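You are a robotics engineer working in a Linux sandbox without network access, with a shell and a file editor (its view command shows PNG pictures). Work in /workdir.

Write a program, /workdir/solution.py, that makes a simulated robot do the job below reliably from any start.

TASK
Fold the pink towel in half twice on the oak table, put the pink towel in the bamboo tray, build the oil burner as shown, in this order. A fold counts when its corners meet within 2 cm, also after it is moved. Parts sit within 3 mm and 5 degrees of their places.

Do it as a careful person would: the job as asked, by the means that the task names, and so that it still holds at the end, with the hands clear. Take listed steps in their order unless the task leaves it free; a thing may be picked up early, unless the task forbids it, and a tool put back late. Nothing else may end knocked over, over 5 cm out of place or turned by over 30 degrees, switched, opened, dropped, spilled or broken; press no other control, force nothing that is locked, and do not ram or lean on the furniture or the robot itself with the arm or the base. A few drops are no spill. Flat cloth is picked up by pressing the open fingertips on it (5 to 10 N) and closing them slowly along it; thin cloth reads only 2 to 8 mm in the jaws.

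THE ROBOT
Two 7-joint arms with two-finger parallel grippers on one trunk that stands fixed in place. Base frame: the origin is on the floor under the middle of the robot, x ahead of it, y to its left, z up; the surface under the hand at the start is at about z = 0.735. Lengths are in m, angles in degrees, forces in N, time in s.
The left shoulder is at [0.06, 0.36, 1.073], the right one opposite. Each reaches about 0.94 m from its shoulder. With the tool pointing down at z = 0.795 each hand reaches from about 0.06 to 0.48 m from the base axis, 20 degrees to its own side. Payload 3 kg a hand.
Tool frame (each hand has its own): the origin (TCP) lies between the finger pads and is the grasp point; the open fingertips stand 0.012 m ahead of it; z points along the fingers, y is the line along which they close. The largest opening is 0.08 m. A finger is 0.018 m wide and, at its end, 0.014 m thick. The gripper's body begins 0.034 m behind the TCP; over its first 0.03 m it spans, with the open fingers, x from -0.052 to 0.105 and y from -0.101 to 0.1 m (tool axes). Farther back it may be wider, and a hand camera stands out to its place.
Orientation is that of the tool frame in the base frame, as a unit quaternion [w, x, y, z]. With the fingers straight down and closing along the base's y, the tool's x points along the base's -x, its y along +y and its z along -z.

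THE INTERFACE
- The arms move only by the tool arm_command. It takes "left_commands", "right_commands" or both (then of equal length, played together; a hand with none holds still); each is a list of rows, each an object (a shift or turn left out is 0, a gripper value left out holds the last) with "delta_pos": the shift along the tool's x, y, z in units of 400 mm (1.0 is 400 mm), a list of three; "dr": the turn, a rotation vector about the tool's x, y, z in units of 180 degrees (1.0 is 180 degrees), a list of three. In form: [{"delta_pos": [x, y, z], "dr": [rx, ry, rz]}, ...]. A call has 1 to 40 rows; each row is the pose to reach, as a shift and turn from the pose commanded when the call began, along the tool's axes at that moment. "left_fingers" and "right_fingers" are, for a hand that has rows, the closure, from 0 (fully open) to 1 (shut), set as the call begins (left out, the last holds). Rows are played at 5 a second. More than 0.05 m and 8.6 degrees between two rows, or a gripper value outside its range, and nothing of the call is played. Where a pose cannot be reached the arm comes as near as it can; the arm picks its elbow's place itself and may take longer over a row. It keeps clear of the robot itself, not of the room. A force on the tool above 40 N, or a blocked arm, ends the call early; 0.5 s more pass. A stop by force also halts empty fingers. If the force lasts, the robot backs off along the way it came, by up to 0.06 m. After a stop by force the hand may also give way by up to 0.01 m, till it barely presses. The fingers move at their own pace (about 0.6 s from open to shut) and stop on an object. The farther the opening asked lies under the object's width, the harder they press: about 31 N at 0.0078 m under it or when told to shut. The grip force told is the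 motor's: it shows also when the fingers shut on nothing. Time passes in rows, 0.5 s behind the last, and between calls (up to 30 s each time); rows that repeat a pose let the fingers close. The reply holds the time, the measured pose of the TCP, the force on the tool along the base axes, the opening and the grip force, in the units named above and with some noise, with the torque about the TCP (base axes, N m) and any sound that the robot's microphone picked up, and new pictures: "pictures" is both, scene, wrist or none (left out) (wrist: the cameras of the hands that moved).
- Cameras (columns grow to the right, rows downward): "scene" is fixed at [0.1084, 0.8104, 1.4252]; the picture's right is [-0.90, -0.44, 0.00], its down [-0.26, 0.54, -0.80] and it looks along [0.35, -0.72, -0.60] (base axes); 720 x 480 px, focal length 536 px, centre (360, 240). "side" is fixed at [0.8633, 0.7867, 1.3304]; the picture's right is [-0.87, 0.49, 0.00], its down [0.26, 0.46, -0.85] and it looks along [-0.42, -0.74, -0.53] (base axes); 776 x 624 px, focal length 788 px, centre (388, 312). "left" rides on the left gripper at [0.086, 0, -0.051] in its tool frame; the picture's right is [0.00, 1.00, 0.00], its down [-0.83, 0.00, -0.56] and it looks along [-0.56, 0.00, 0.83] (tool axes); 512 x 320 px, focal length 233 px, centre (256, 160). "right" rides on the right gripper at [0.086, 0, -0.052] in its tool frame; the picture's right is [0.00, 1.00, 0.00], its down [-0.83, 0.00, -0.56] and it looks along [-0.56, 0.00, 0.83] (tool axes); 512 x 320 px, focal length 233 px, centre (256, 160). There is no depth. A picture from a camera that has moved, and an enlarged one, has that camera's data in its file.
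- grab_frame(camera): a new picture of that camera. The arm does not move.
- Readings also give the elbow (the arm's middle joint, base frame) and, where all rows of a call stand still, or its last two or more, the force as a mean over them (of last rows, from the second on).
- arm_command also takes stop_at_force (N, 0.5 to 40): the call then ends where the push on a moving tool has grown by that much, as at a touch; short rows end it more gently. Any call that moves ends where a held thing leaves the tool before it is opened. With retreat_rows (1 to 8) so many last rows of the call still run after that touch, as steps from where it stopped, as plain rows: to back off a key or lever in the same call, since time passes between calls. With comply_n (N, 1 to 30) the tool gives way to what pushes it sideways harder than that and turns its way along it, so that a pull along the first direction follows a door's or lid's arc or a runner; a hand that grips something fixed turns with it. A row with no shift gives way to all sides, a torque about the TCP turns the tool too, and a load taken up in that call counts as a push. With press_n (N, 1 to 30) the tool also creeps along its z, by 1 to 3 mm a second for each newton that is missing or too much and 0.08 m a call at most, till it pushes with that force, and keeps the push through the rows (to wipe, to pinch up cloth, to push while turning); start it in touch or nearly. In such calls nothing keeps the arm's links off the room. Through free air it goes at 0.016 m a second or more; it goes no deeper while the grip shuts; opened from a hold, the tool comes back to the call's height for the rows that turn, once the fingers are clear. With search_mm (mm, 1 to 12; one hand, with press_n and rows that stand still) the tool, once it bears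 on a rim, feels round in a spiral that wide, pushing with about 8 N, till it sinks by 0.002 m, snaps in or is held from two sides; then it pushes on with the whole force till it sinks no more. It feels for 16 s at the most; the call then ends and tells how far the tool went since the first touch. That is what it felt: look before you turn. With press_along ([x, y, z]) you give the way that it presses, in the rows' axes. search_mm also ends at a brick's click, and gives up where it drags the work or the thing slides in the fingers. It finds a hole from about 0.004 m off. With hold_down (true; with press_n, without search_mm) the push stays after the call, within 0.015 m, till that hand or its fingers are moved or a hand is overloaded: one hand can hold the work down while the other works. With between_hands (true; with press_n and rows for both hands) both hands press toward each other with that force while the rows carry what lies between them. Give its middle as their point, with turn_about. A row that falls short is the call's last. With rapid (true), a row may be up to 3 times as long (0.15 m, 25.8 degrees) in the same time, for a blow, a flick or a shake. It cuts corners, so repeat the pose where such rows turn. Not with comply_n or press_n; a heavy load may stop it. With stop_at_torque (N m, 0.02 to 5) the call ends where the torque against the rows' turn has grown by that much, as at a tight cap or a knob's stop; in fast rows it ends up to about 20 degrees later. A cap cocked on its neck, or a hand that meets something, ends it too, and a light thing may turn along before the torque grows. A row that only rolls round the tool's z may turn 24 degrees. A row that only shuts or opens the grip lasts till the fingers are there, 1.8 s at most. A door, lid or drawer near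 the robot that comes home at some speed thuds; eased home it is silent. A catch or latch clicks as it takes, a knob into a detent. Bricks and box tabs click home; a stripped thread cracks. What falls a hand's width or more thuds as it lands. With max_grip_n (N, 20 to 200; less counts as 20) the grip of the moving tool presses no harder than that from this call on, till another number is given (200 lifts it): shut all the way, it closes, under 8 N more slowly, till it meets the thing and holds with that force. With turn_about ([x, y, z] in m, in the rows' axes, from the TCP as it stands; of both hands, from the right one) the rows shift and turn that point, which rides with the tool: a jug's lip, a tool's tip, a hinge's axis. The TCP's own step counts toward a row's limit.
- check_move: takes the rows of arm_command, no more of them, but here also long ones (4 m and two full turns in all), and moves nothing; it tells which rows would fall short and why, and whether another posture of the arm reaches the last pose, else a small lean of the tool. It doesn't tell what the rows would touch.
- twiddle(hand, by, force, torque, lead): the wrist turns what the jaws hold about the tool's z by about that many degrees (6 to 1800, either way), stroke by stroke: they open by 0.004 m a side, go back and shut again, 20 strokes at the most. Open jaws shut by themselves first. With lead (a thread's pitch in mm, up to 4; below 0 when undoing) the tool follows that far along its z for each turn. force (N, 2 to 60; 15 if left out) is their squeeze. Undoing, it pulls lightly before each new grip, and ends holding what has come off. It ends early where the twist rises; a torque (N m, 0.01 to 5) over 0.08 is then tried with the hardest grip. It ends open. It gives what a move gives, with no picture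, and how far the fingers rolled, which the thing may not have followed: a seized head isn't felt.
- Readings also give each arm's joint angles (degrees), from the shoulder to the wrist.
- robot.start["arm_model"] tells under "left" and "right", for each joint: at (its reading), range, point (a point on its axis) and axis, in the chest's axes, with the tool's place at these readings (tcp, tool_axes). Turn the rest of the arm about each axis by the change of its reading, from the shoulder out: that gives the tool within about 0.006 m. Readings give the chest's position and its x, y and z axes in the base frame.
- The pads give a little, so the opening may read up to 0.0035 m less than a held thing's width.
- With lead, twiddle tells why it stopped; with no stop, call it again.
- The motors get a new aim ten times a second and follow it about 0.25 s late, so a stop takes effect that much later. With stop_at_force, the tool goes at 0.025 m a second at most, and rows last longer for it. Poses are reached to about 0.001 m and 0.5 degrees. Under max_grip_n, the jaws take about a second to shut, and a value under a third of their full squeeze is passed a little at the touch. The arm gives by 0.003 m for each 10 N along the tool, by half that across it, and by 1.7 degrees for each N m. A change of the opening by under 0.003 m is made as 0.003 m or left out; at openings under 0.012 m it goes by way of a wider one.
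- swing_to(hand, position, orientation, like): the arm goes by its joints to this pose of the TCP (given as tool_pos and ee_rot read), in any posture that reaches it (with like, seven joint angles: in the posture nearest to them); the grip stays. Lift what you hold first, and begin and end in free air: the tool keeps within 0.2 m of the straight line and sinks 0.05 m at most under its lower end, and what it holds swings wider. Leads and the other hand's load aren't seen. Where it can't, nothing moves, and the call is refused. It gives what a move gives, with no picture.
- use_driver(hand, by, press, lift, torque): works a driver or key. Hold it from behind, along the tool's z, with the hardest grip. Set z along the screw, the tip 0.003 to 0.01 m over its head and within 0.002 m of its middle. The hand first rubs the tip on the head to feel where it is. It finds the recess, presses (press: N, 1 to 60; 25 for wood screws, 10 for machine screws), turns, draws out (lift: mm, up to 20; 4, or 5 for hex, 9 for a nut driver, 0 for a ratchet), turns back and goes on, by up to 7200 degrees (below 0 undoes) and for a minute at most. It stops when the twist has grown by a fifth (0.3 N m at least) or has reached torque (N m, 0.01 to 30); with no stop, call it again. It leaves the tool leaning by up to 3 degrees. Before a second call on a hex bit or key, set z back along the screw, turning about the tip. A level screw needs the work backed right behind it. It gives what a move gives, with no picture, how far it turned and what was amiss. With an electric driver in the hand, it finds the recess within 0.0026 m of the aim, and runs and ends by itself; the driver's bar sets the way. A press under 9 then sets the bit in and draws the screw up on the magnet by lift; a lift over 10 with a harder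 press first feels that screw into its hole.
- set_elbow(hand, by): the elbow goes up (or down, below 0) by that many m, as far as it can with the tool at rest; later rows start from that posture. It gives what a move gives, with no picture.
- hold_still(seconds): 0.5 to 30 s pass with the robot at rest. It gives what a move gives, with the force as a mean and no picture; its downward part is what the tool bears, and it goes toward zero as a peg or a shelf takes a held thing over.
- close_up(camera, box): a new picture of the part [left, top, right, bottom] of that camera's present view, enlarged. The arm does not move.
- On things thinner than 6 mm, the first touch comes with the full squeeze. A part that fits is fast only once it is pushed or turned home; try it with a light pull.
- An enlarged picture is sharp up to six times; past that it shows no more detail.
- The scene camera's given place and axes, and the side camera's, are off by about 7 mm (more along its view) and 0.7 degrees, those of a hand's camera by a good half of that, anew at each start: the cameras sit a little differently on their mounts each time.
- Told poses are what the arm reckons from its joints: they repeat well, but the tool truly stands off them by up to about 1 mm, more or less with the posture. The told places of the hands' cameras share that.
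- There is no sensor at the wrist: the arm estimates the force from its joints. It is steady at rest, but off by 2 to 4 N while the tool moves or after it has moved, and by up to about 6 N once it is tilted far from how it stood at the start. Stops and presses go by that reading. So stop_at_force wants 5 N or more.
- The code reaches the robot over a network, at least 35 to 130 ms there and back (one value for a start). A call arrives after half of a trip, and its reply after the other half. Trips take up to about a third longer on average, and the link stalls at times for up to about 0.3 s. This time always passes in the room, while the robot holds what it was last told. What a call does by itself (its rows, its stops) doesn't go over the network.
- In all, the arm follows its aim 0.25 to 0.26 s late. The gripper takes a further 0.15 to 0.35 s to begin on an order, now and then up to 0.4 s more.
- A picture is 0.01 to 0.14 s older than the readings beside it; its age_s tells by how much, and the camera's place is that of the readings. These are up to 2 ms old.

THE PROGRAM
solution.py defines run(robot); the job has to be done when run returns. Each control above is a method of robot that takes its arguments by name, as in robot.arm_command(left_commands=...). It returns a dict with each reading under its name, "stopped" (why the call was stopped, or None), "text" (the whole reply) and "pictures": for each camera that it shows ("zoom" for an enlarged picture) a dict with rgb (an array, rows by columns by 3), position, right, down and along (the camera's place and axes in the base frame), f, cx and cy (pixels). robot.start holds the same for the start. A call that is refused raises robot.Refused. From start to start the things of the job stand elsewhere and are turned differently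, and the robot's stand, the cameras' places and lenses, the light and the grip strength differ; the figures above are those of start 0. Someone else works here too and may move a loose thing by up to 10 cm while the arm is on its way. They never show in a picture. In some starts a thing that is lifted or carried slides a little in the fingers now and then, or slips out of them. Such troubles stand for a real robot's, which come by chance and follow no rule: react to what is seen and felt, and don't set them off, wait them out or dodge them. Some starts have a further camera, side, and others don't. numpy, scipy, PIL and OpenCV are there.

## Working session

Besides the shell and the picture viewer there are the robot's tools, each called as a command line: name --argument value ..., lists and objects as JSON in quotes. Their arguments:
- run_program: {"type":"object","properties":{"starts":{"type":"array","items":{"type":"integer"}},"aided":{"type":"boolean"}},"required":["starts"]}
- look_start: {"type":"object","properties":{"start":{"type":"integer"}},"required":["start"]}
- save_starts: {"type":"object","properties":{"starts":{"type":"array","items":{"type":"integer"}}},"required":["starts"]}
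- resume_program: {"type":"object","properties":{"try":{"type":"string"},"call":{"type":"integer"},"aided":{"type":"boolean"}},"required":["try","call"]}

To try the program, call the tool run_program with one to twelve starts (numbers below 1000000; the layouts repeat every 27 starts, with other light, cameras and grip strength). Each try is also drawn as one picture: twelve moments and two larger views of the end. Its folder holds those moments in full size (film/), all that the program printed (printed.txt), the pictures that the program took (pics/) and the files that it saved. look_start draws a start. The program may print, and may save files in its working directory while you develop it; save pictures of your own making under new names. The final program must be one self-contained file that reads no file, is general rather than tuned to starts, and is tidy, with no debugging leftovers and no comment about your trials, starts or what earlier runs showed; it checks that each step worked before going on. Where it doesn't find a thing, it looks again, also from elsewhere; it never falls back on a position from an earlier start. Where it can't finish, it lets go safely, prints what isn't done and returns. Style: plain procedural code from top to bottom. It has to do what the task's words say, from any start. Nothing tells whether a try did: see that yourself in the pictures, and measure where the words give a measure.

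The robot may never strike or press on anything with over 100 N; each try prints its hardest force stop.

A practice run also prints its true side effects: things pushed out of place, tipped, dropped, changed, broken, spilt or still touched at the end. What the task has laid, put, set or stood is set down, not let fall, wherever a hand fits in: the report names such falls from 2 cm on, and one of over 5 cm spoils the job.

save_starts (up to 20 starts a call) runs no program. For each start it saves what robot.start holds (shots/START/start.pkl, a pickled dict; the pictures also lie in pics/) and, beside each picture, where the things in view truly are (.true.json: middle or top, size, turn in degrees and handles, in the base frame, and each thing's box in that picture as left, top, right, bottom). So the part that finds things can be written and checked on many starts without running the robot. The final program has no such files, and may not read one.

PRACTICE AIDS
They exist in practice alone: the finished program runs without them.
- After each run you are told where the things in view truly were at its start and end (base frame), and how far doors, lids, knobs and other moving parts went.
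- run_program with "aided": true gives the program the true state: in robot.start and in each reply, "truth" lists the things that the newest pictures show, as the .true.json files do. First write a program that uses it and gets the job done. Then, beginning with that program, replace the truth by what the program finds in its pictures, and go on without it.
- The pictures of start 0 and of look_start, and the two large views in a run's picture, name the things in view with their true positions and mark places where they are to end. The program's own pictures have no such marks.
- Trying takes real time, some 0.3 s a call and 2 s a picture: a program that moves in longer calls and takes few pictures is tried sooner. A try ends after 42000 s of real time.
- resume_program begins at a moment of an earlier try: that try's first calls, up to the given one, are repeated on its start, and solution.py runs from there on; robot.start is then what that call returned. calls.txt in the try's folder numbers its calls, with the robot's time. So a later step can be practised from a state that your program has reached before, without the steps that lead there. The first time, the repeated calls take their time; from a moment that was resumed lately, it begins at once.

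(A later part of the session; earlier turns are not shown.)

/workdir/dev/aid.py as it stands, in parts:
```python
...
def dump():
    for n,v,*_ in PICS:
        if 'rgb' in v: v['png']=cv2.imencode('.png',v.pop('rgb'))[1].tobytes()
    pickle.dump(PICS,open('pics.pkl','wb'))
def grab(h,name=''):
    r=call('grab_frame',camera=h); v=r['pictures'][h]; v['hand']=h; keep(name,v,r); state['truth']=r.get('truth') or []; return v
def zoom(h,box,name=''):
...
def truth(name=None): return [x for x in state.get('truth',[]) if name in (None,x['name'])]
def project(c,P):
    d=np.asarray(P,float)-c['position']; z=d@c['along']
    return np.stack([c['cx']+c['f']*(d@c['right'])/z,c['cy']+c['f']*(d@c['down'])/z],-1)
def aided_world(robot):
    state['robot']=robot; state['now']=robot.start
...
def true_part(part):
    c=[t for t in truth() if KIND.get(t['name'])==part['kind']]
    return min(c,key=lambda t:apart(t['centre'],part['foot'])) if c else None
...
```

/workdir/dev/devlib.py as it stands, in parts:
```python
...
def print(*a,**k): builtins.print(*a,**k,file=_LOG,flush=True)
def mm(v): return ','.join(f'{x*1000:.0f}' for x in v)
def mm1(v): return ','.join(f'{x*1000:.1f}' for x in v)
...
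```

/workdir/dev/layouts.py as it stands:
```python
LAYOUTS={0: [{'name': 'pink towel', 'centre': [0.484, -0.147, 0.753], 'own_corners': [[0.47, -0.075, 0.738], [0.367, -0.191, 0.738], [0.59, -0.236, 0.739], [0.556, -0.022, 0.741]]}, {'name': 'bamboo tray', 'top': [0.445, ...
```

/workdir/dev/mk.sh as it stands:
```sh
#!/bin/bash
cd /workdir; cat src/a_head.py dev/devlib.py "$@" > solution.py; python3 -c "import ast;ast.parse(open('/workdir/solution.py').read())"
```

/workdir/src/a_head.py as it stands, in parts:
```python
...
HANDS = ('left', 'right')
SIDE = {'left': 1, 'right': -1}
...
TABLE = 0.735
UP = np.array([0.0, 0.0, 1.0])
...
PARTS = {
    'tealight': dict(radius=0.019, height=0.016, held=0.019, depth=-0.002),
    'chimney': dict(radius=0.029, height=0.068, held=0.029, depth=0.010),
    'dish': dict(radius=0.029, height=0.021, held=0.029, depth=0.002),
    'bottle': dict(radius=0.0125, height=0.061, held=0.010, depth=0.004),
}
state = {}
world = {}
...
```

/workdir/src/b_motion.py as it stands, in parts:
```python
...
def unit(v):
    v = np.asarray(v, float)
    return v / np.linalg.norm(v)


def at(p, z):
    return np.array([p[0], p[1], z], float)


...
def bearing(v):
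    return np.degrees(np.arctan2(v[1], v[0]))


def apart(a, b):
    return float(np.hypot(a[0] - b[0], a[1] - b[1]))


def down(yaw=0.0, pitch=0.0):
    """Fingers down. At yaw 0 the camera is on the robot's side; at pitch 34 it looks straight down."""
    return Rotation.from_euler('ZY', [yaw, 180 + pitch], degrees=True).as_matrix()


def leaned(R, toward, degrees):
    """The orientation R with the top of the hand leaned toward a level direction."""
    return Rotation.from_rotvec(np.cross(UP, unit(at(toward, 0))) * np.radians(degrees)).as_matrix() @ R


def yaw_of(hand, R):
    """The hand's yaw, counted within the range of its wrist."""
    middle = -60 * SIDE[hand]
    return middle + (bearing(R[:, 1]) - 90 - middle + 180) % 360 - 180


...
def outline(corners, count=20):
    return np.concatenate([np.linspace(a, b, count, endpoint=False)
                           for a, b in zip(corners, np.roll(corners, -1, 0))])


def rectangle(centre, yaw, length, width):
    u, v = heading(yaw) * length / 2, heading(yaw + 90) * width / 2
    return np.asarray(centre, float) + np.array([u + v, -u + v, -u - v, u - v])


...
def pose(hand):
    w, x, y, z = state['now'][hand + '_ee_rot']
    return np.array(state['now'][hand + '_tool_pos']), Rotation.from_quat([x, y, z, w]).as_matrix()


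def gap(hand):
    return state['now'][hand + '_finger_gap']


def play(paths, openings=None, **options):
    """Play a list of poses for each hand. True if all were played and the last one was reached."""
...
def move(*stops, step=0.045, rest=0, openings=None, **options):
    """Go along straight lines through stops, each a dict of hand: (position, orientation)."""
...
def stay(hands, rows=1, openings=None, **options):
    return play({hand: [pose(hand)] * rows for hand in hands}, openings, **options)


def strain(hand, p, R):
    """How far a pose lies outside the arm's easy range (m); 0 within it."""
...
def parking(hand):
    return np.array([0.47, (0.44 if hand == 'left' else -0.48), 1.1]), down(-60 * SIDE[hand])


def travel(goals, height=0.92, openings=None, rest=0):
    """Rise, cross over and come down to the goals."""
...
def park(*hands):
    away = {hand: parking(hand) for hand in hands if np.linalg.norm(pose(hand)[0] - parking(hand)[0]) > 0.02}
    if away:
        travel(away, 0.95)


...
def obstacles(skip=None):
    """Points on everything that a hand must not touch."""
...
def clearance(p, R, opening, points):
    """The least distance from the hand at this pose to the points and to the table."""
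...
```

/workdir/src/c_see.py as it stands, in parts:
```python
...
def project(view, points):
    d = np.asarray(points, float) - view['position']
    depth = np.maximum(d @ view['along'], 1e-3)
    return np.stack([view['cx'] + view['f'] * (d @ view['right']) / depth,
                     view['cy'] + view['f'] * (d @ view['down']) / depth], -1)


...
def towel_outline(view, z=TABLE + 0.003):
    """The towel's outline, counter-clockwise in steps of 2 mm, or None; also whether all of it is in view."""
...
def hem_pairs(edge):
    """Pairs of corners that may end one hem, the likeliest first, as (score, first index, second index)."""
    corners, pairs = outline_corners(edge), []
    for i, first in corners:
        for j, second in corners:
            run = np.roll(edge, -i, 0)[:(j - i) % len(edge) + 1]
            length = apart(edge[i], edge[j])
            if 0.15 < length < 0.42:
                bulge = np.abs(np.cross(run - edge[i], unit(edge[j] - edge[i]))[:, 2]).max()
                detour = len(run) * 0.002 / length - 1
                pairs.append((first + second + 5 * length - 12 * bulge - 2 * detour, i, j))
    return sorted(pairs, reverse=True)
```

View /workdir/tmp/a.png

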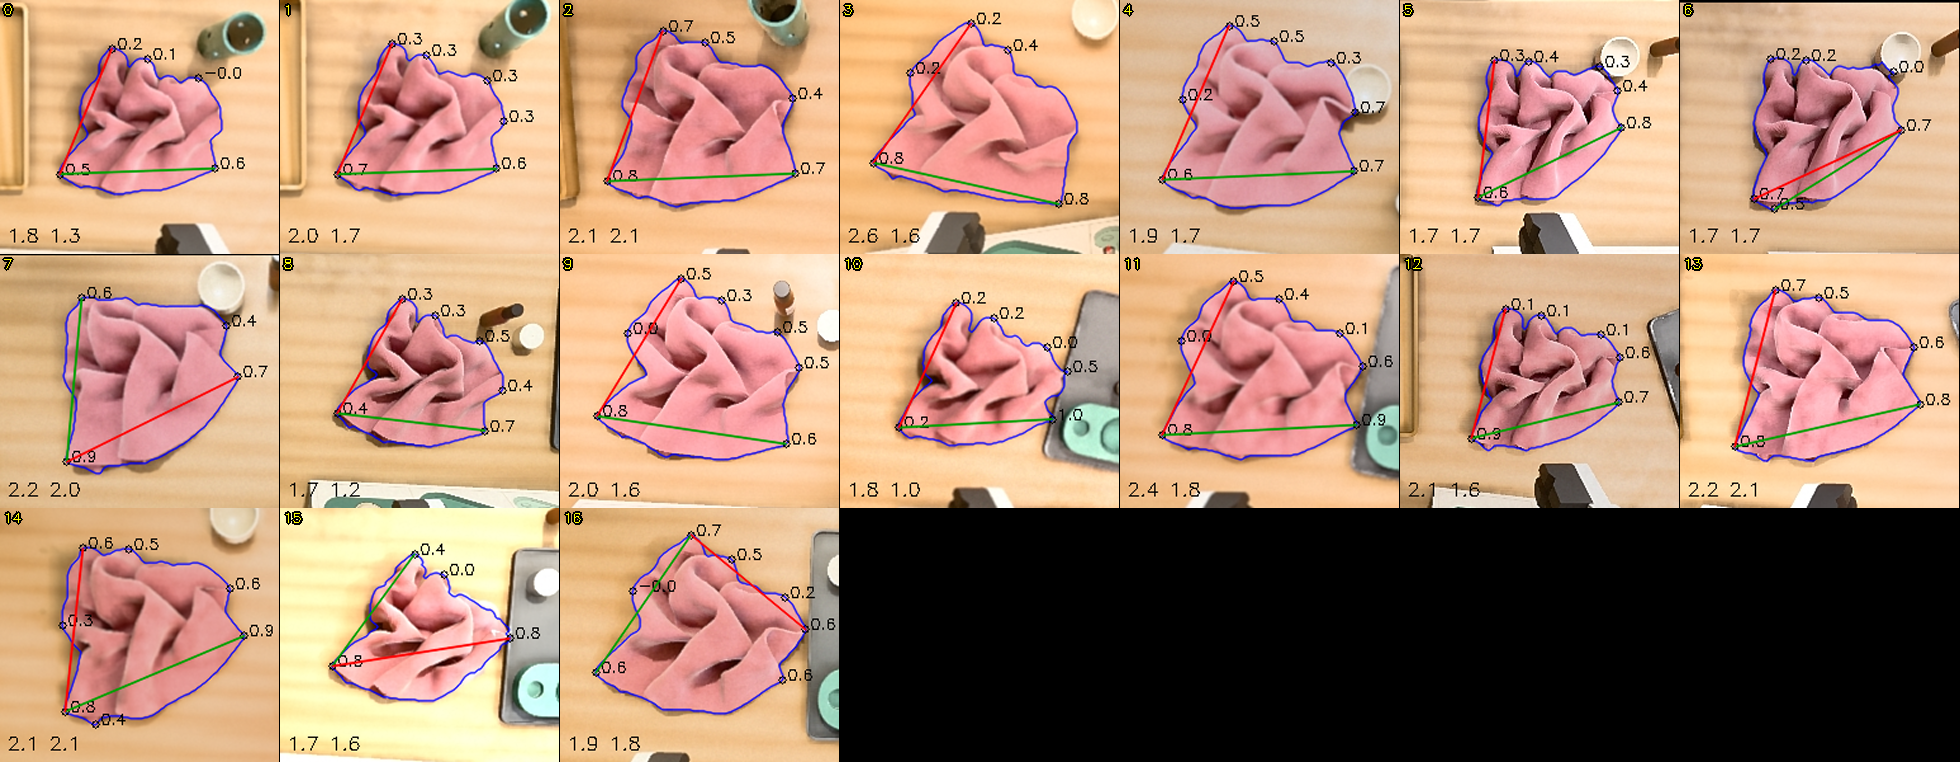

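```bash
cd /workdir; python3 - <<'X'
import re
s=open('dev/aid.py').read()
s=s.replace("""def project(c,P):
    d=np.asarray(P,float)-c['position']; z=d@c['along']
    return np.stack([c['cx']+c['f']*(d@c['right'])/z,c['cy']+c['f']*(d@c['down'])/z],-1)
""","")
s=s.replace("v['hand']=h; keep","v['hand']=h; v['tool']=pose(h); v['gap']=gap(h); v.update({k:np.array(v[k],float) for k in('position','right','down','along')}); keep")
open('dev/aid.py','w').write(s)
s=open('src/c_see.py').read()
s=s.replace("pairs.append((first + second + 5 * length - 12 * bulge - 2 * detour, i, j))","across = abs(edge[i, 1] - edge[j, 1])\n                pairs.append((first + second + 2 * length + 4 * across - 12 * bulge - 2 * detour, i, j))")
open('src/c_see.py','w').write(s)
s=open('src/b_motion.py').read()
s=s.replace("np.array([0.47, (0.44 if hand == 'left' else -0.48), 1.1])","np.array([0.52, (0.46 if hand == 'left' else -0.46), 1.1])")
open('src/b_motion.py','w').write(s)
X
cat > dev/k1.py <<'X'
def best_pose(hand,p,pitch,opening,points,prefer):
    best=None
    for yaw in SIDE[hand]*np.arange(-220,101,10):
        R=down(yaw,pitch)
        if max(strain(hand,p+UP*d,R) for d in (0,.06,.12))>0.005: continue
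        c=min(clearance(p+UP*d,R,opening,points) for d in (0,.03))
        score=min(c,.015)-abs(yaw-prefer)*2e-5-abs(pitch)*1e-4
        if best is None or score>best[0]: best=(score,R,c,yaw)
    return best
def hold_height(part,foot): s=PARTS[part['kind']]; return foot+UP*(s['height']-s['depth'])
def clear_away(y0):
    h='left'; f,m=world['front'],world['middle']
    for part in sorted(world['parts'],key=lambda p:-p['foot'][1]):
        s=PARTS[part['kind']]; lim=y0+.394+s['radius']+(.115 if s['height']>.03 else .04)
        if part['foot'][1]>lim: continue
        pts=obstacles(part); op=min(.08,2*s['held']+.024)
        spots=[np.array([f+x,m+y,TABLE]) for x in np.arange(.1,.5,.02) for y in np.arange(.3,.56,.02)]
        tr=rectangle(*world['tray'],.27,.22)[:,:2].astype(np.float32)
        def ok(p):
            d=cv2.pointPolygonTest(tr,(float(p[0]),float(p[1])),True)
            if d>0: p[2]=.739
            return p[1]>lim+.01 and abs(d)>s['radius']+.012 and strain(h,p+UP*.1,down(-40))==0 and np.linalg.norm((pts-p)[pts[:,2]<.82,:2],axis=1).min()>s['radius']+.01 and all(apart(p,o['foot'])>.09 for o in world['parts'] if o is not part) and apart(p,world['base'][0])>.13
        spots=sorted([p for p in spots if ok(p)],key=lambda p:apart(p,part['foot']))
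        best=None
        for spot in spots[:3]:
          for pitch in (0,10,20,30,40):
            a=best_pose(h,hold_height(part,part['foot']),pitch,op,pts,-40); b=best_pose(h,hold_height(part,spot),pitch,op,pts,-40)
            if a and b and (best is None or a[0]+b[0]>best[0]+.001): best=(a[0]+b[0],a,b,spot)
        if not best: print('no plan',part); continue
        _,a,b,spot=best
        for n in range(3):
            p=hold_height(part,part['foot']); travel({h:(p+UP*.06,a[1])},.90,{h:op},rest=1); grab(h,'pre '+part['kind']); t=true_part(part)
            if t is None or apart(t['centre'],part['foot'])<.003: break
            part['foot']=at(t['centre'],t['foot_top_z'][0])
        move({h:(p,a[1])},step=.02,rest=1); stay([h],1,{h:0},max_grip_n=20); q=hold_height(part,spot)
        if travel({h:(q+UP*.012,b[1])},.885): move({h:(q,b[1])},step=.002,stop_at_force=5)
        else: print('LOST',part['kind'])
        stay([h],1,{h:op},max_grip_n=200); move({h:(at(pose(h)[0],.9),pose(h)[1])}); part['foot']=spot; print('moved',part['kind'],end='; ')
def look(h,target,dist,name,yaw=0):
    for pitch in (21,30,10,0,40,-10,-20):
        R=down(yaw,pitch); p=target-dist*R@unit([-.365,0,.931])-R@[.086,0,-.051]
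        if strain(h,p,R)==0 and clearance(p,R,.08,obstacles())>.02: break
    travel({h:(p,R)},.88,{h:.08},rest=1); return grab(h,name)
def tow(tag,h=None):
    if h: grab(h,tag)
    t=truth('pink towel')
    if not t: print(tag,'no towel'); return None
    t=t[0]; c=np.array(t['own_corners']); print(tag,' '.join(mm(p) for p in c),'open',t['lies_open'],'top',t['top_z']); return c
def facing(h,n,pref):
    return pref+(bearing(n)+90-pref+90)%180-90
def pinch(spec,opening=.04,lean=5,out=.005,z=.74,force=6,n=3):
    # hand -> (edge point, outward normal, R)
    g={h:(at(p-(opening/2-out)*nn,z+.011),leaned(R,nn,lean)) for h,(p,nn,R) in spec.items()}
    travel({h:(p+UP*.028,R) for h,(p,R) in g.items()},.86,{h:opening for h in g})
    move({h:(p+UP*.004,R) for h,(p,R) in g.items()},step=.005,stop_at_force=8)
    stay(g,3,press_n=force)
    for h in g: grab(h,'pressed')
    d=(opening-2*(z-.735))/(n+1) if z>.741 else .01
    for k in range(1,n+1):
        play({h:[(pose(h)[0]-spec[h][1]*d/2*s,pose(h)[1]) for s in (.5,1)] for h in g},{h:opening-k*d for h in g},press_n=force)
    stay(g,1,{h:0 for h in g},press_n=force)
    for h in g: grab(h,'pinched')
    print('pinched',' | '.join(mm(pose(h)[0])+' gap '+mm1([gap(h)]) for h in g))
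def first_grasp(e,i,j):
    spec={}; pts=obstacles(); ends=sorted((i,j),key=lambda k:-e[k,1])
    for h,k in zip(HANDS,ends):
        best=None
        for d in (1,-1):
          for s in (9,13,17):
            q=e[(k+d*s)%len(e)]; t=unit(e[(k+d*(s+6))%len(e)]-e[(k+d*(s-6))%len(e)])*d; n=np.array([t[1],-t[0],0])
            hem=(d==1)==(k==i)
            for pref in (-45*SIDE[h],-135*SIDE[h],45*SIDE[h]):
              for pitch in (0,-10,10):
                R=down(facing(h,n,pref),pitch); p=at(q-.015*n,.751); RL=leaned(R,n,5)
                turn=90-bearing(e[ends[0]]-e[ends[1]])
                if strain(h,p+UP*.05,RL)>0 or not -170<SIDE[h]*(yaw_of(h,R)+turn)<30: continue
                c=clearance(p,RL,.04,pts); sc=min(c,.02)+.004*hem-s*2e-4-abs(pitch)*2e-4-abs(SIDE[h]*(yaw_of(h,R)+turn)+70)*2e-5
                if best is None or sc>best[0]: best=(sc,(q,n,R),c,hem,s,pitch)
        spec[h]=best[1]; print(h,'clear',mm([best[2]]),'hem',best[3],'s',best[4],'pitch',best[5],'yaw',round(yaw_of(h,best[1][2])))
    return spec
def run(robot):
    try: job(robot)
    finally: dump()
def job(robot):
    aided_world(robot); n=state['lay']['n']; f,m,b=world['front'],world['middle'],world['bamboo']; yb=b[1]+.115
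    tr=outline(rectangle(*world['tray'],.27,.22),50); y0=yb+.04; yc=y0+.197
    xe=max(f+.025,.06+np.sqrt(max(0,.315**2-(y0+.02+.36)**2))-.01); print('xe',mm([xe-f]),'overlap',mm([y0+.394-tr[tr[:,0]<xe+.146,1].min(initial=9)]))
    park('right'); clear_away(y0); park('left')
    c=np.array([t for t in LAYOUTS[n] if t['name']=='pink towel'][0]['centre'])
    for k in range(2):
        v=look('right',at(c,TABLE),.36,'heap'); e,whole=towel_outline(v)
        if apart(e.mean(0),c)<.04: break
        c=e.mean(0)
    tow('heap'); _,i,j=hem_pairs(e)[0]; spec=first_grasp(e,i,j)
    pinch(spec,out=.003)
    P={h:pose(h) for h in HANDS}; turn=90-bearing(P['left'][0]-P['right'][0]); w=apart(P['left'][0],P['right'][0])/2
    RR={h:down(yaw_of(h,P[h][1])+turn) for h in HANDS}
    def both(x,w,z): return {h:(np.array([x,yc+SIDE[h]*w,z]),RR[h]) for h in HANDS}
    move({h:(at(P[h][0]-[.01,0,0],.81),P[h][1]) for h in HANDS},both(xe+.1,max(w,.125),1.07),step=.035)
    move(both(xe+.1,.2,1.07),step=.005,stop_at_force=6); w=apart(pose('left')[0],pose('right')[0])/2-.004; print('taut',mm([2*w]),mm1([gap('left'),gap('right')])); tow('hang0','right')
    move(both(xe-.04,w,1.07),both(xe-.01,w,1.03),both(xe+.19,w,.85),both(xe+.2,w,.81),both(xe+.17,w,.775),step=.03)
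    stay(HANDS,1,{h:.05 for h in HANDS}); move(both(xe+.17,w,.87)); park('left')
    look('right',np.array([xe+.1,yc,TABLE]),.38,'laid'); c=tow('laid')
    near=np.argsort(c[:,0])[:2]; l,r=near[np.argsort(-c[near,1])]; far={0:3,1:2,2:1,3:0}
    if abs(apart(c[l],c[r])-.392)>.012: print('NOT CLEAN'); return
    e=unit(at(c[l]-c[r],0)); nn=np.array([-e[1],e[0],0])
    pinch({'left':(c[l]-.02*e,nn,down(facing('left',nn,-90))),'right':(c[r]+.02*e,nn,down(facing('right',nn,90)))})
    if min(gap(h) for h in HANDS)<.001: print('MISSED'); return
    P={h:pose(h) for h in HANDS}; w=apart(P['left'][0],P['right'][0])/2; RR={'left':down(-90),'right':down(90)}
    move({h:(at(P[h][0],.79),P[h][1]) for h in HANDS},both(xe+.1,w,.95),both(xe+.1,w,1.06),both(xe-.045,w,1.05),step=.035,rest=3); tow('hang','right')
    move(both(xe-.01,w,1.015),both(xe+.156,w,.875),step=.025); grab('left','half'); c=tow('half','right')
    A,B=c[far[l]],c[far[r]]; e=unit(at(A-B,0)); nn=np.array([-e[1],e[0],0]); RR={h:down(facing(h,nn,-90*SIDE[h])) for h in HANDS}
    def near_edge(s,z): return {h:(at((A+B)/2+SIDE[h]*w*e-nn*s,z),RR[h]) for h in HANDS}
    z=(.764,.774)[n%2]
    move(near_edge(.13,.862),near_edge(.08,.815),near_edge(.036,z),step=.02); grab('left','down'); tow(f'down {z}','right')
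    move(near_edge(.028,z+.002),near_edge(.015,z+.006),near_edge(.015,.84),step=.008,openings={h:.06 for h in HANDS}); park('left')
    look('right',np.array([xe+.07,yc,TABLE]),.3,'fold1'); c=tow('fold1'); print('  F1',mm1((c[l]-c[far[l]])[:2]),mm1((c[r]-c[far[r]])[:2]))
    A=(c[l]+c[far[l]])/2; B=(c[r]+c[far[r]])/2; e=unit(at(A-B,0)); nn=np.array([-e[1],e[0],0]); D=(.025,.05,.073)[n%3]; R0=down(facing('right',e,0))
    pinch({'right':(A-D*nn,e,R0)},opening=.044,lean=8,out=.007,z=.742); c=tow(f'held D={D}'); B=(c[r]+c[far[r]])/2; G=pose('right')[0]
    def to_end(s,z): return {'right':(at(B-D*nn+e*s,z),R0)}
    move({'right':(at(G-.005*e,.785),R0)},to_end(.30,.86),to_end(.19,.915),step=.025); tow('top','right')
    move(to_end(.11,.85),to_end(.045,.782),step=.02); tow('down2','right')
    move(to_end(.035,.78),to_end(.015,.778),to_end(-.03,.782),to_end(-.04,.84),step=.015,openings={'right':.04})
    look('right',np.array([xe+.07,y0+.1,TABLE]),.25,'fold2'); c=tow('fold2'); order=[far[r],r,l,far[l]]
    spread=lambda c:mm([max(apart(p,q) for p in c for q in c)])+' : '+' '.join(mm((c[k]-c[order[0]])[:2]) for k in order[1:])
    print('  F2',spread(c)); A=c.mean(0)
    if (n//2)%2==0:
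        out=-e; p=A-.06*nn; R0=down(facing('right',e,0)); R1=down(-90); lay=np.array([-1.,0,0]); L=.197; side=np.array([0,-.013,0])
    else:
        out=nn; p=A+.075*e; R0=down(facing('right',nn,90)); R1=down(0); lay=np.array([0,1.,0]); L=.146; side=np.array([-.023,0,0])
    pinch({'right':(p,out,R0)},opening=.066,lean=11,out=.01,z=.746); c=tow(f'held4 L={L}'); print('  H4',spread(c)); G=pose('right')[0]; top=.745+L
    move({'right':(at(G-.01*out,.8),R0)},{'right':(at(G-(L-.08)*out,top-.02),R0)},{'right':(at(G-(L-.06)*out,top+.02),R0)},step=.02); c=tow('lifted','right')
    def in_tray(s,z): return {'right':(at(b+side+lay*(s-L/2),z),R1)}
    move(in_tray(-.01,top+.02),step=.03,rest=2); tow('over','right')
    move(in_tray(.01,top-.025),in_tray(L-.055,.778),step=.015); tow('in','right')
    move(in_tray(L-.05,.78),in_tray(L-.04,.79),in_tray(L-.04,.85),step=.008,openings={'right':.07})
    look('right',b,.3,'end'); c=tow('end'); print('  END',spread(c),'rel',mm(c.mean(0)-b),'centre',mm(truth('pink towel')[0]['centre']-b))
X
dev/mk.sh src/b_motion.py src/c_see.py dev/layouts.py dev/aid.py dev/k1.py
```

```text
(no output)
```

run_program --starts '[1,2,8,11,15,16,18,19]' --aided true

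```text
start 1: the program ran to its end; ended at 84 s after 48 calls; force stops 0; side effects: none; picture: runs/018_start1/film.png
truly, at the start (base frame, m): pink towel middle [0.536, 0.004, 0.754], its own corners [[0.547, 0.069, 0.738], [0.411, -0.007, 0.738], [0.619, -0.118, 0.739], [0.653, 0.107, 0.739]], 34% lying open; oak table top [0.585, 0.01, 0.735], turned -90.0 degrees; bamboo tray top [0.445, -0.335, 0.74], turned -90.0 degrees; burner base middle [0.513, 0.345, 0.746], turned -90.0 degrees; unlit tealight middle [0.645, 0.399, 0.743], turned 32.0 degrees; burner chimney middle [0.366, 0.42, 0.773], turned 127.0 degrees; oil dish middle [0.405, 0.155, 0.745], turned 31.0 degrees; geranium oil bottle middle [0.413, 0.292, 0.769], turned 34.0 degrees; geranium oil bottle middle [0.333, 0.206, 0.765], turned -178.0 degrees; burner parts tray middle [0.435, 0.355, 0.739], turned -90.0 degrees; oil burner leaflet middle [0.785, 0.061, 0.868], turned -81.0 degrees; bamboo tray middle [0.445, -0.335, 0.745], turned -90.0 degrees
truly, at the end (base frame, m): pink towel middle [0.35, -0.149, 0.753], its own corners [[0.465, -0.075, 0.738], [0.213, -0.109, 0.756], [0.455, -0.217, 0.738], [0.239, -0.244, 0.746]], 31% lying open; oak table top [0.585, 0.01, 0.735], turned -90.0 degrees; bamboo tray top [0.445, -0.335, 0.74], turned -90.0 degrees; burner base middle [0.513, 0.345, 0.746], turned -90.0 degrees; unlit tealight middle [0.645, 0.399, 0.743], turned 32.0 degrees; burner chimney middle [0.366, 0.42, 0.773], turned 128.0 degrees; oil dish middle [0.665, 0.311, 0.745], turned 31.0 degrees; geranium oil bottle middle [0.425, 0.49, 0.765], turned 34.0 degrees; geranium oil bottle middle [0.524, 0.49, 0.765], turned -178.0 degrees; burner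 parts tray middle [0.435, 0.355, 0.739], turned -90.0 degrees; oil burner leaflet middle [0.804, 0.061, 0.868], turned -82.0 degrees
truly, parts that move: till cash key slides from 0 (shut) to 2 (open) mm: -0 at the start, -0 to -0 on the way, -0 at the end

start 2: the program ran to its end; ended at 171 s after 105 calls; force stops 0; side effects: none; picture: runs/018_start2/film.png
truly, at the start (base frame, m): pink towel middle [0.55, -0.074, 0.754], its own corners [[0.551, -0.006, 0.738], [0.428, -0.101, 0.738], [0.634, -0.185, 0.74], [0.641, 0.035, 0.741]], 34% lying open; oak table top [0.685, -0.09, 0.735], turned -90.0 degrees; bamboo tray top [0.545, -0.435, 0.74], turned -90.0 degrees; burner base middle [0.613, 0.245, 0.746], turned -90.0 degrees; unlit tealight middle [0.49, 0.094, 0.743], turned -142.0 degrees; burner chimney middle [0.748, 0.223, 0.769], turned -14.0 degrees; oil dish middle [0.482, 0.295, 0.749], turned 95.0 degrees; geranium oil bottle middle [0.432, 0.41, 0.765], turned -139.0 degrees; geranium oil bottle middle [0.462, 0.034, 0.765], turned 160.0 degrees; burner parts tray middle [0.535, 0.255, 0.739], turned -90.0 degrees; bamboo tray middle [0.545, -0.435, 0.745], turned -90.0 degrees; oil burner leaflet middle [0.824, -0.043, 0.868], turned -93.0 degrees
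truly, at the end (base frame, m): pink towel middle [0.532, -0.454, 0.76], its own corners [[0.487, -0.391, 0.755], [0.455, -0.404, 0.747], [0.477, -0.339, 0.758], [0.458, -0.374, 0.769]], 22% lying open; oak table top [0.685, -0.09, 0.735], turned -90.0 degrees; bamboo tray top [0.545, -0.435, 0.74], turned -90.0 degrees; burner base middle [0.613, 0.245, 0.746], turned -90.0 degrees; unlit tealight middle [0.445, 0.209, 0.747], turned 8.0 degrees; burner chimney middle [0.745, 0.27, 0.769], turned -13.0 degrees; oil dish middle [0.482, 0.295, 0.749], turned 95.0 degrees; geranium oil bottle middle [0.432, 0.41, 0.765], turned -139.0 degrees; geranium oil bottle middle [0.525, 0.391, 0.765], turned 160.0 degrees; bamboo tray middle [0.545, -0.435, 0.745], turned -90.0 degrees; burner parts tray middle [0.535, 0.255, 0.739], turned -90.0 degrees

start 8: the program ran to its end; ended at 86 s after 48 calls; force stops 0; side effects: none; picture: runs/018_start8/film.png
truly, at the start (base frame, m): pink towel middle [0.531, -0.011, 0.754], its own corners [[0.498, 0.057, 0.738], [0.431, -0.084, 0.738], [0.66, -0.074, 0.739], [0.541, 0.123, 0.738]], 33% lying open; oak table top [0.635, -0.04, 0.735], turned -90.0 degrees; bamboo tray top [0.495, -0.385, 0.74], turned -90.0 degrees; burner base middle [0.563, 0.295, 0.746], turned -90.0 degrees; unlit tealight middle [0.483, 0.228, 0.747], turned -147.0 degrees; burner chimney middle [0.391, 0.335, 0.773], turned -169.0 degrees; oil dish middle [0.396, 0.109, 0.745], turned 22.0 degrees; geranium oil bottle middle [0.681, 0.257, 0.765], turned 138.0 degrees; geranium oil bottle middle [0.33, 0.258, 0.765], turned 41.0 degrees; burner parts tray middle [0.485, 0.305, 0.739], turned -90.0 degrees; oil burner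 leaflet middle [0.848, -0.075, 0.868], turned -93.0 degrees; bamboo tray middle [0.495, -0.385, 0.745], turned -90.0 degrees
truly, at the end (base frame, m): pink towel middle [0.384, -0.21, 0.753], its own corners [[0.45, -0.102, 0.739], [0.316, -0.323, 0.738], [0.56, -0.251, 0.743], [0.285, -0.281, 0.743]], 35% lying open; oak table top [0.635, -0.04, 0.735], turned -90.0 degrees; bamboo tray top [0.495, -0.385, 0.74], turned -90.0 degrees; burner base middle [0.563, 0.295, 0.746], turned -90.0 degrees; unlit tealight middle [0.483, 0.228, 0.747], turned -147.0 degrees; burner chimney middle [0.391, 0.335, 0.773], turned -169.0 degrees; oil dish middle [0.534, 0.46, 0.745], turned -8.0 degrees; geranium oil bottle middle [0.694, 0.32, 0.765], turned 138.0 degrees; geranium oil bottle middle [0.394, 0.44, 0.765], turned 102.0 degrees; burner parts tray middle [0.485, 0.305, 0.739], turned -90.0 degrees; oil burner leaflet middle [0.848, -0.075, 0.868], turned -93.0 degrees

start 11: the program ran to its end; ended at 80 s after 40 calls; force stops 0; side effects: none; picture: runs/018_start11/film.png
truly, at the start (base frame, m): pink towel middle [0.479, -0.098, 0.754], its own corners [[0.451, -0.036, 0.738], [0.38, -0.173, 0.738], [0.612, -0.16, 0.74], [0.484, 0.032, 0.738]], 33% lying open; oak table top [0.635, -0.09, 0.735], turned -90.0 degrees; bamboo tray top [0.495, -0.435, 0.74], turned -90.0 degrees; burner base middle [0.583, 0.275, 0.746], turned 96.0 degrees; unlit tealight middle [0.46, 0.323, 0.747], turned -176.0 degrees; burner chimney middle [0.376, 0.414, 0.769], turned 147.0 degrees; oil dish middle [0.376, 0.013, 0.745], turned 127.0 degrees; geranium oil bottle middle [0.399, 0.293, 0.769], turned -108.0 degrees; geranium oil bottle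 middle [0.362, 0.085, 0.765], turned 163.0 degrees; burner parts tray middle [0.511, 0.263, 0.739], turned -91.0 degrees; oil burner leaflet middle [0.775, 0.042, 0.868], turned -90.0 degrees
truly, at the end (base frame, m): pink towel middle [0.392, -0.25, 0.751], its own corners [[0.427, -0.117, 0.739], [0.295, -0.309, 0.744], [0.554, -0.31, 0.738], [0.303, -0.36, 0.745]], 36% lying open; oak table top [0.635, -0.09, 0.735], turned -90.0 degrees; bamboo tray top [0.495, -0.435, 0.74], turned -90.0 degrees; burner base middle [0.583, 0.275, 0.746], turned 96.0 degrees; unlit tealight middle [0.46, 0.323, 0.747], turned -176.0 degrees; burner chimney middle [0.376, 0.414, 0.769], turned 147.0 degrees; oil dish middle [0.455, 0.212, 0.749], turned 76.0 degrees; geranium oil bottle middle [0.399, 0.293, 0.769], turned -108.0 degrees; geranium oil bottle middle [0.493, 0.409, 0.765], turned 163.0 degrees; till cash key middle [0.209, 0.637, 1.074], slid to -0.0 (shut 0.0, open 0.002); oil burner leaflet middle [0.775, 0.042, 0.868], turned -90.0 degrees; burner parts tray middle [0.511, 0.263, 0.739], turned -91.0 degrees
truly, parts that move: till cash key slides from 0 (shut) to 2 (open) mm: -0 at the start, -0 to -0 on the way, -0 at the end

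start 15: the program ran to its end; ended at 58 s after 32 calls; force stops 0; side effects: none; picture: runs/018_start15/film.png
truly, at the start (base frame, m): pink towel middle [0.628, -0.097, 0.754], its own corners [[0.618, -0.023, 0.738], [0.508, -0.133, 0.738], [0.723, -0.195, 0.739], [0.734, 0.019, 0.739]], 34% lying open; oak table top [0.735, -0.04, 0.735], turned -90.0 degrees; bamboo tray top [0.595, -0.385, 0.74], turned -90.0 degrees; burner base middle [0.719, 0.21, 0.746], turned -115.0 degrees; unlit tealight middle [0.65, 0.242, 0.747], turned -100.0 degrees; burner chimney middle [0.478, 0.502, 0.769], turned 103.0 degrees; oil dish middle [0.51, 0.043, 0.745], turned -36.0 degrees; geranium oil bottle middle [0.438, 0.323, 0.765], turned 140.0 degrees; geranium oil bottle middle [0.672, 0.51, 0.765], turned -151.0 degrees; burner parts tray middle [0.653, 0.252, 0.739], turned -115.0 degrees; bamboo tray middle [0.595, -0.385, 0.745], turned -90.0 degrees; oil burner leaflet middle [0.946, -0.043, 0.868], turned -88.0 degrees
truly, at the end (base frame, m): pink towel middle [0.53, -0.039, 0.742], its own corners [[0.417, 0.16, 0.738], [0.44, -0.186, 0.74], [0.606, -0.14, 0.773], [0.556, 0.143, 0.747]], 67% lying open; oak table top [0.735, -0.04, 0.735], turned -90.0 degrees; bamboo tray top [0.595, -0.385, 0.74], turned -90.0 degrees; burner base middle [0.719, 0.21, 0.746], turned -115.0 degrees; unlit tealight middle [0.65, 0.242, 0.747], turned -100.0 degrees; burner chimney middle [0.478, 0.502, 0.769], turned 103.0 degrees; oil dish middle [0.575, 0.299, 0.749], turned -36.0 degrees; geranium oil bottle middle [0.438, 0.323, 0.765], turned 140.0 degrees; geranium oil bottle middle [0.672, 0.51, 0.765], turned -151.0 degrees; till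 cash key middle [0.309, 0.687, 1.074], slid to -0.0 (shut 0.0, open 0.002); burner parts tray middle [0.653, 0.252, 0.739], turned -115.0 degrees; oil burner leaflet middle [0.946, -0.043, 0.868], turned -88.0 degrees
truly, parts that move: till cash key slides from 0 (shut) to 2 (open) mm: -0 at the start, -0 to -0 on the way, -0 at the end

start 16: the program ran to its end; ended at 53 s after 32 calls; force stops 1, the hardest at 52 N; side effects: none; picture: runs/018_start16/film.png
truly, at the start (base frame, m): pink towel middle [0.591, -0.156, 0.753], its own corners [[0.556, -0.091, 0.738], [0.495, -0.235, 0.738], [0.723, -0.213, 0.739], [0.623, -0.021, 0.74]], 33% lying open; oak table top [0.685, -0.09, 0.735], turned -90.0 degrees; bamboo tray top [0.545, -0.435, 0.74], turned -90.0 degrees; burner base middle [0.714, 0.289, 0.746], turned -115.0 degrees; unlit tealight middle [0.564, 0.286, 0.747], turned 138.0 degrees; burner chimney middle [0.442, 0.022, 0.769], turned -174.0 degrees; oil dish middle [0.643, 0.341, 0.749], turned -117.0 degrees; geranium oil bottle middle [0.444, 0.391, 0.765], turned 10.0 degrees; geranium oil bottle middle [0.644, 0.433, 0.769], turned 162.0 degrees; burner parts tray middle [0.648, 0.332, 0.739], turned -115.0 degrees; bamboo tray middle [0.545, -0.435, 0.745], turned -90.0 degrees; oil burner leaflet middle [0.89, -0.062, 0.868], turned -94.0 degrees
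truly, at the end (base frame, m): pink towel middle [0.468, -0.112, 0.746], its own corners [[0.374, 0.058, 0.738], [0.292, -0.157, 0.744], [0.566, -0.221, 0.738], [0.493, 0.014, 0.747]], 52% lying open; oak table top [0.685, -0.09, 0.735], turned -90.0 degrees; bamboo tray top [0.545, -0.435, 0.74], turned -90.0 degrees; burner base middle [0.714, 0.289, 0.746], turned -115.0 degrees; unlit tealight middle [0.564, 0.286, 0.747], turned 138.0 degrees; burner chimney middle [0.505, 0.469, 0.769], turned -174.0 degrees; oil dish middle [0.643, 0.341, 0.749], turned -117.0 degrees; geranium oil bottle middle [0.444, 0.391, 0.765], turned 10.0 degrees; geranium oil bottle middle [0.644, 0.433, 0.769], turned 162.0 degrees; burner parts tray middle [0.648, 0.332, 0.739], turned -115.0 degrees; oil burner leaflet middle [0.89, -0.062, 0.868], turned -94.0 degrees
truly, parts that move: till cash drawer slides from 0 (shut) to 300 (open) mm: 0 at the start, 0 to 0 on the way, 0 at the end

start 18: the program ran to its end; ended at 148 s after 89 calls; force stops 0; side effects: none; picture: runs/018_start18/film.png
truly, at the start (base frame, m): pink towel middle [0.491, -0.026, 0.754], its own corners [[0.48, 0.047, 0.738], [0.373, -0.065, 0.738], [0.592, -0.12, 0.739], [0.566, 0.093, 0.741]], 34% lying open; oak table top [0.585, -0.04, 0.735], turned -90.0 degrees; bamboo tray top [0.445, -0.385, 0.74], turned -90.0 degrees; burner base middle [0.491, 0.273, 0.746], turned -91.0 degrees; unlit tealight middle [0.351, 0.224, 0.747], turned -77.0 degrees; burner chimney middle [0.618, 0.307, 0.769], turned -2.0 degrees; oil dish middle [0.405, 0.345, 0.749], turned 10.0 degrees; geranium oil bottle middle [0.361, 0.505, 0.765], turned 18.0 degrees; geranium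 oil bottle middle [0.467, 0.487, 0.765], turned -25.0 degrees; burner parts tray middle [0.413, 0.284, 0.739], turned -91.0 degrees; oil burner leaflet middle [0.787, -0.032, 0.868], turned -96.0 degrees; till cash key middle [0.159, 0.687, 1.074], slid to -0.0 (shut 0.0, open 0.002); bamboo tray middle [0.445, -0.385, 0.745], turned -90.0 degrees
truly, at the end (base frame, m): pink towel middle [0.454, -0.382, 0.763], its own corners [[0.333, -0.405, 0.743], [0.36, -0.486, 0.745], [0.441, -0.349, 0.743], [0.498, -0.323, 0.743]], 22% lying open; oak table top [0.585, -0.04, 0.735], turned -90.0 degrees; bamboo tray top [0.445, -0.385, 0.74], turned -90.0 degrees; burner base middle [0.491, 0.273, 0.746], turned -91.0 degrees; unlit tealight middle [0.351, 0.224, 0.747], turned -77.0 degrees; burner chimney middle [0.625, 0.32, 0.769], turned -2.0 degrees; oil dish middle [0.405, 0.345, 0.749], turned 10.0 degrees; geranium oil bottle middle [0.467, 0.487, 0.765], turned -25.0 degrees; bamboo tray middle [0.445, -0.385, 0.745], turned -90.0 degrees; burner parts tray middle [0.413, 0.284, 0.739], turned -91.0 degrees; till cash key middle [0.159, 0.687, 1.074], slid to -0.0 (shut 0.0, open 0.002)
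truly, parts that move: till cash key slides from 0 (shut) to 2 (open) mm: -0 at the start, -0 to -0 on the way, -0 at the end

start 19: the program ran to its end; ended at 68 s after 33 calls; force stops 0; side effects: none; picture: runs/018_start19/film.png
truly, at the start (base frame, m): pink towel middle [0.52, -0.092, 0.754], its own corners [[0.53, -0.027, 0.738], [0.396, -0.103, 0.738], [0.601, -0.217, 0.739], [0.639, 0.007, 0.739]], 34% lying open; oak table top [0.635, -0.04, 0.735], turned -90.0 degrees; bamboo tray top [0.495, -0.385, 0.74], turned -90.0 degrees; burner base middle [0.62, 0.311, 0.746], turned -100.0 degrees; unlit tealight middle [0.347, 0.127, 0.743], turned 78.0 degrees; burner chimney middle [0.533, 0.393, 0.773], turned -100.0 degrees; oil dish middle [0.321, 0.236, 0.745], turned -32.0 degrees; geranium oil bottle middle [0.349, 0.37, 0.765], turned -32.0 degrees; geranium oil bottle middle [0.467, 0.343, 0.769], turned 41.0 degrees; oil burner leaflet middle [0.824, 0.012, 0.868], turned -88.0 degrees; burner parts tray middle [0.545, 0.335, 0.739], turned -100.0 degrees; bamboo tray middle [0.495, -0.385, 0.745], turned -90.0 degrees
truly, at the end (base frame, m): pink towel middle [0.391, -0.212, 0.754], its own corners [[0.474, -0.107, 0.739], [0.253, -0.195, 0.751], [0.508, -0.285, 0.754], [0.284, -0.306, 0.746]], 33% lying open; oak table top [0.635, -0.04, 0.735], turned -90.0 degrees; bamboo tray top [0.495, -0.385, 0.74], turned -90.0 degrees; burner base middle [0.62, 0.311, 0.746], turned -100.0 degrees; unlit tealight middle [0.394, 0.478, 0.743], turned 49.0 degrees; burner chimney middle [0.533, 0.393, 0.773], turned -100.0 degrees; oil dish middle [0.321, 0.236, 0.745], turned -32.0 degrees; geranium oil bottle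 middle [0.349, 0.37, 0.765], turned -32.0 degrees; geranium oil bottle middle [0.467, 0.343, 0.769], turned 41.0 degrees; burner parts tray middle [0.545, 0.335, 0.739], turned -100.0 degrees; oil burner leaflet middle [0.824, 0.012, 0.868], turned -88.0 degrees
```

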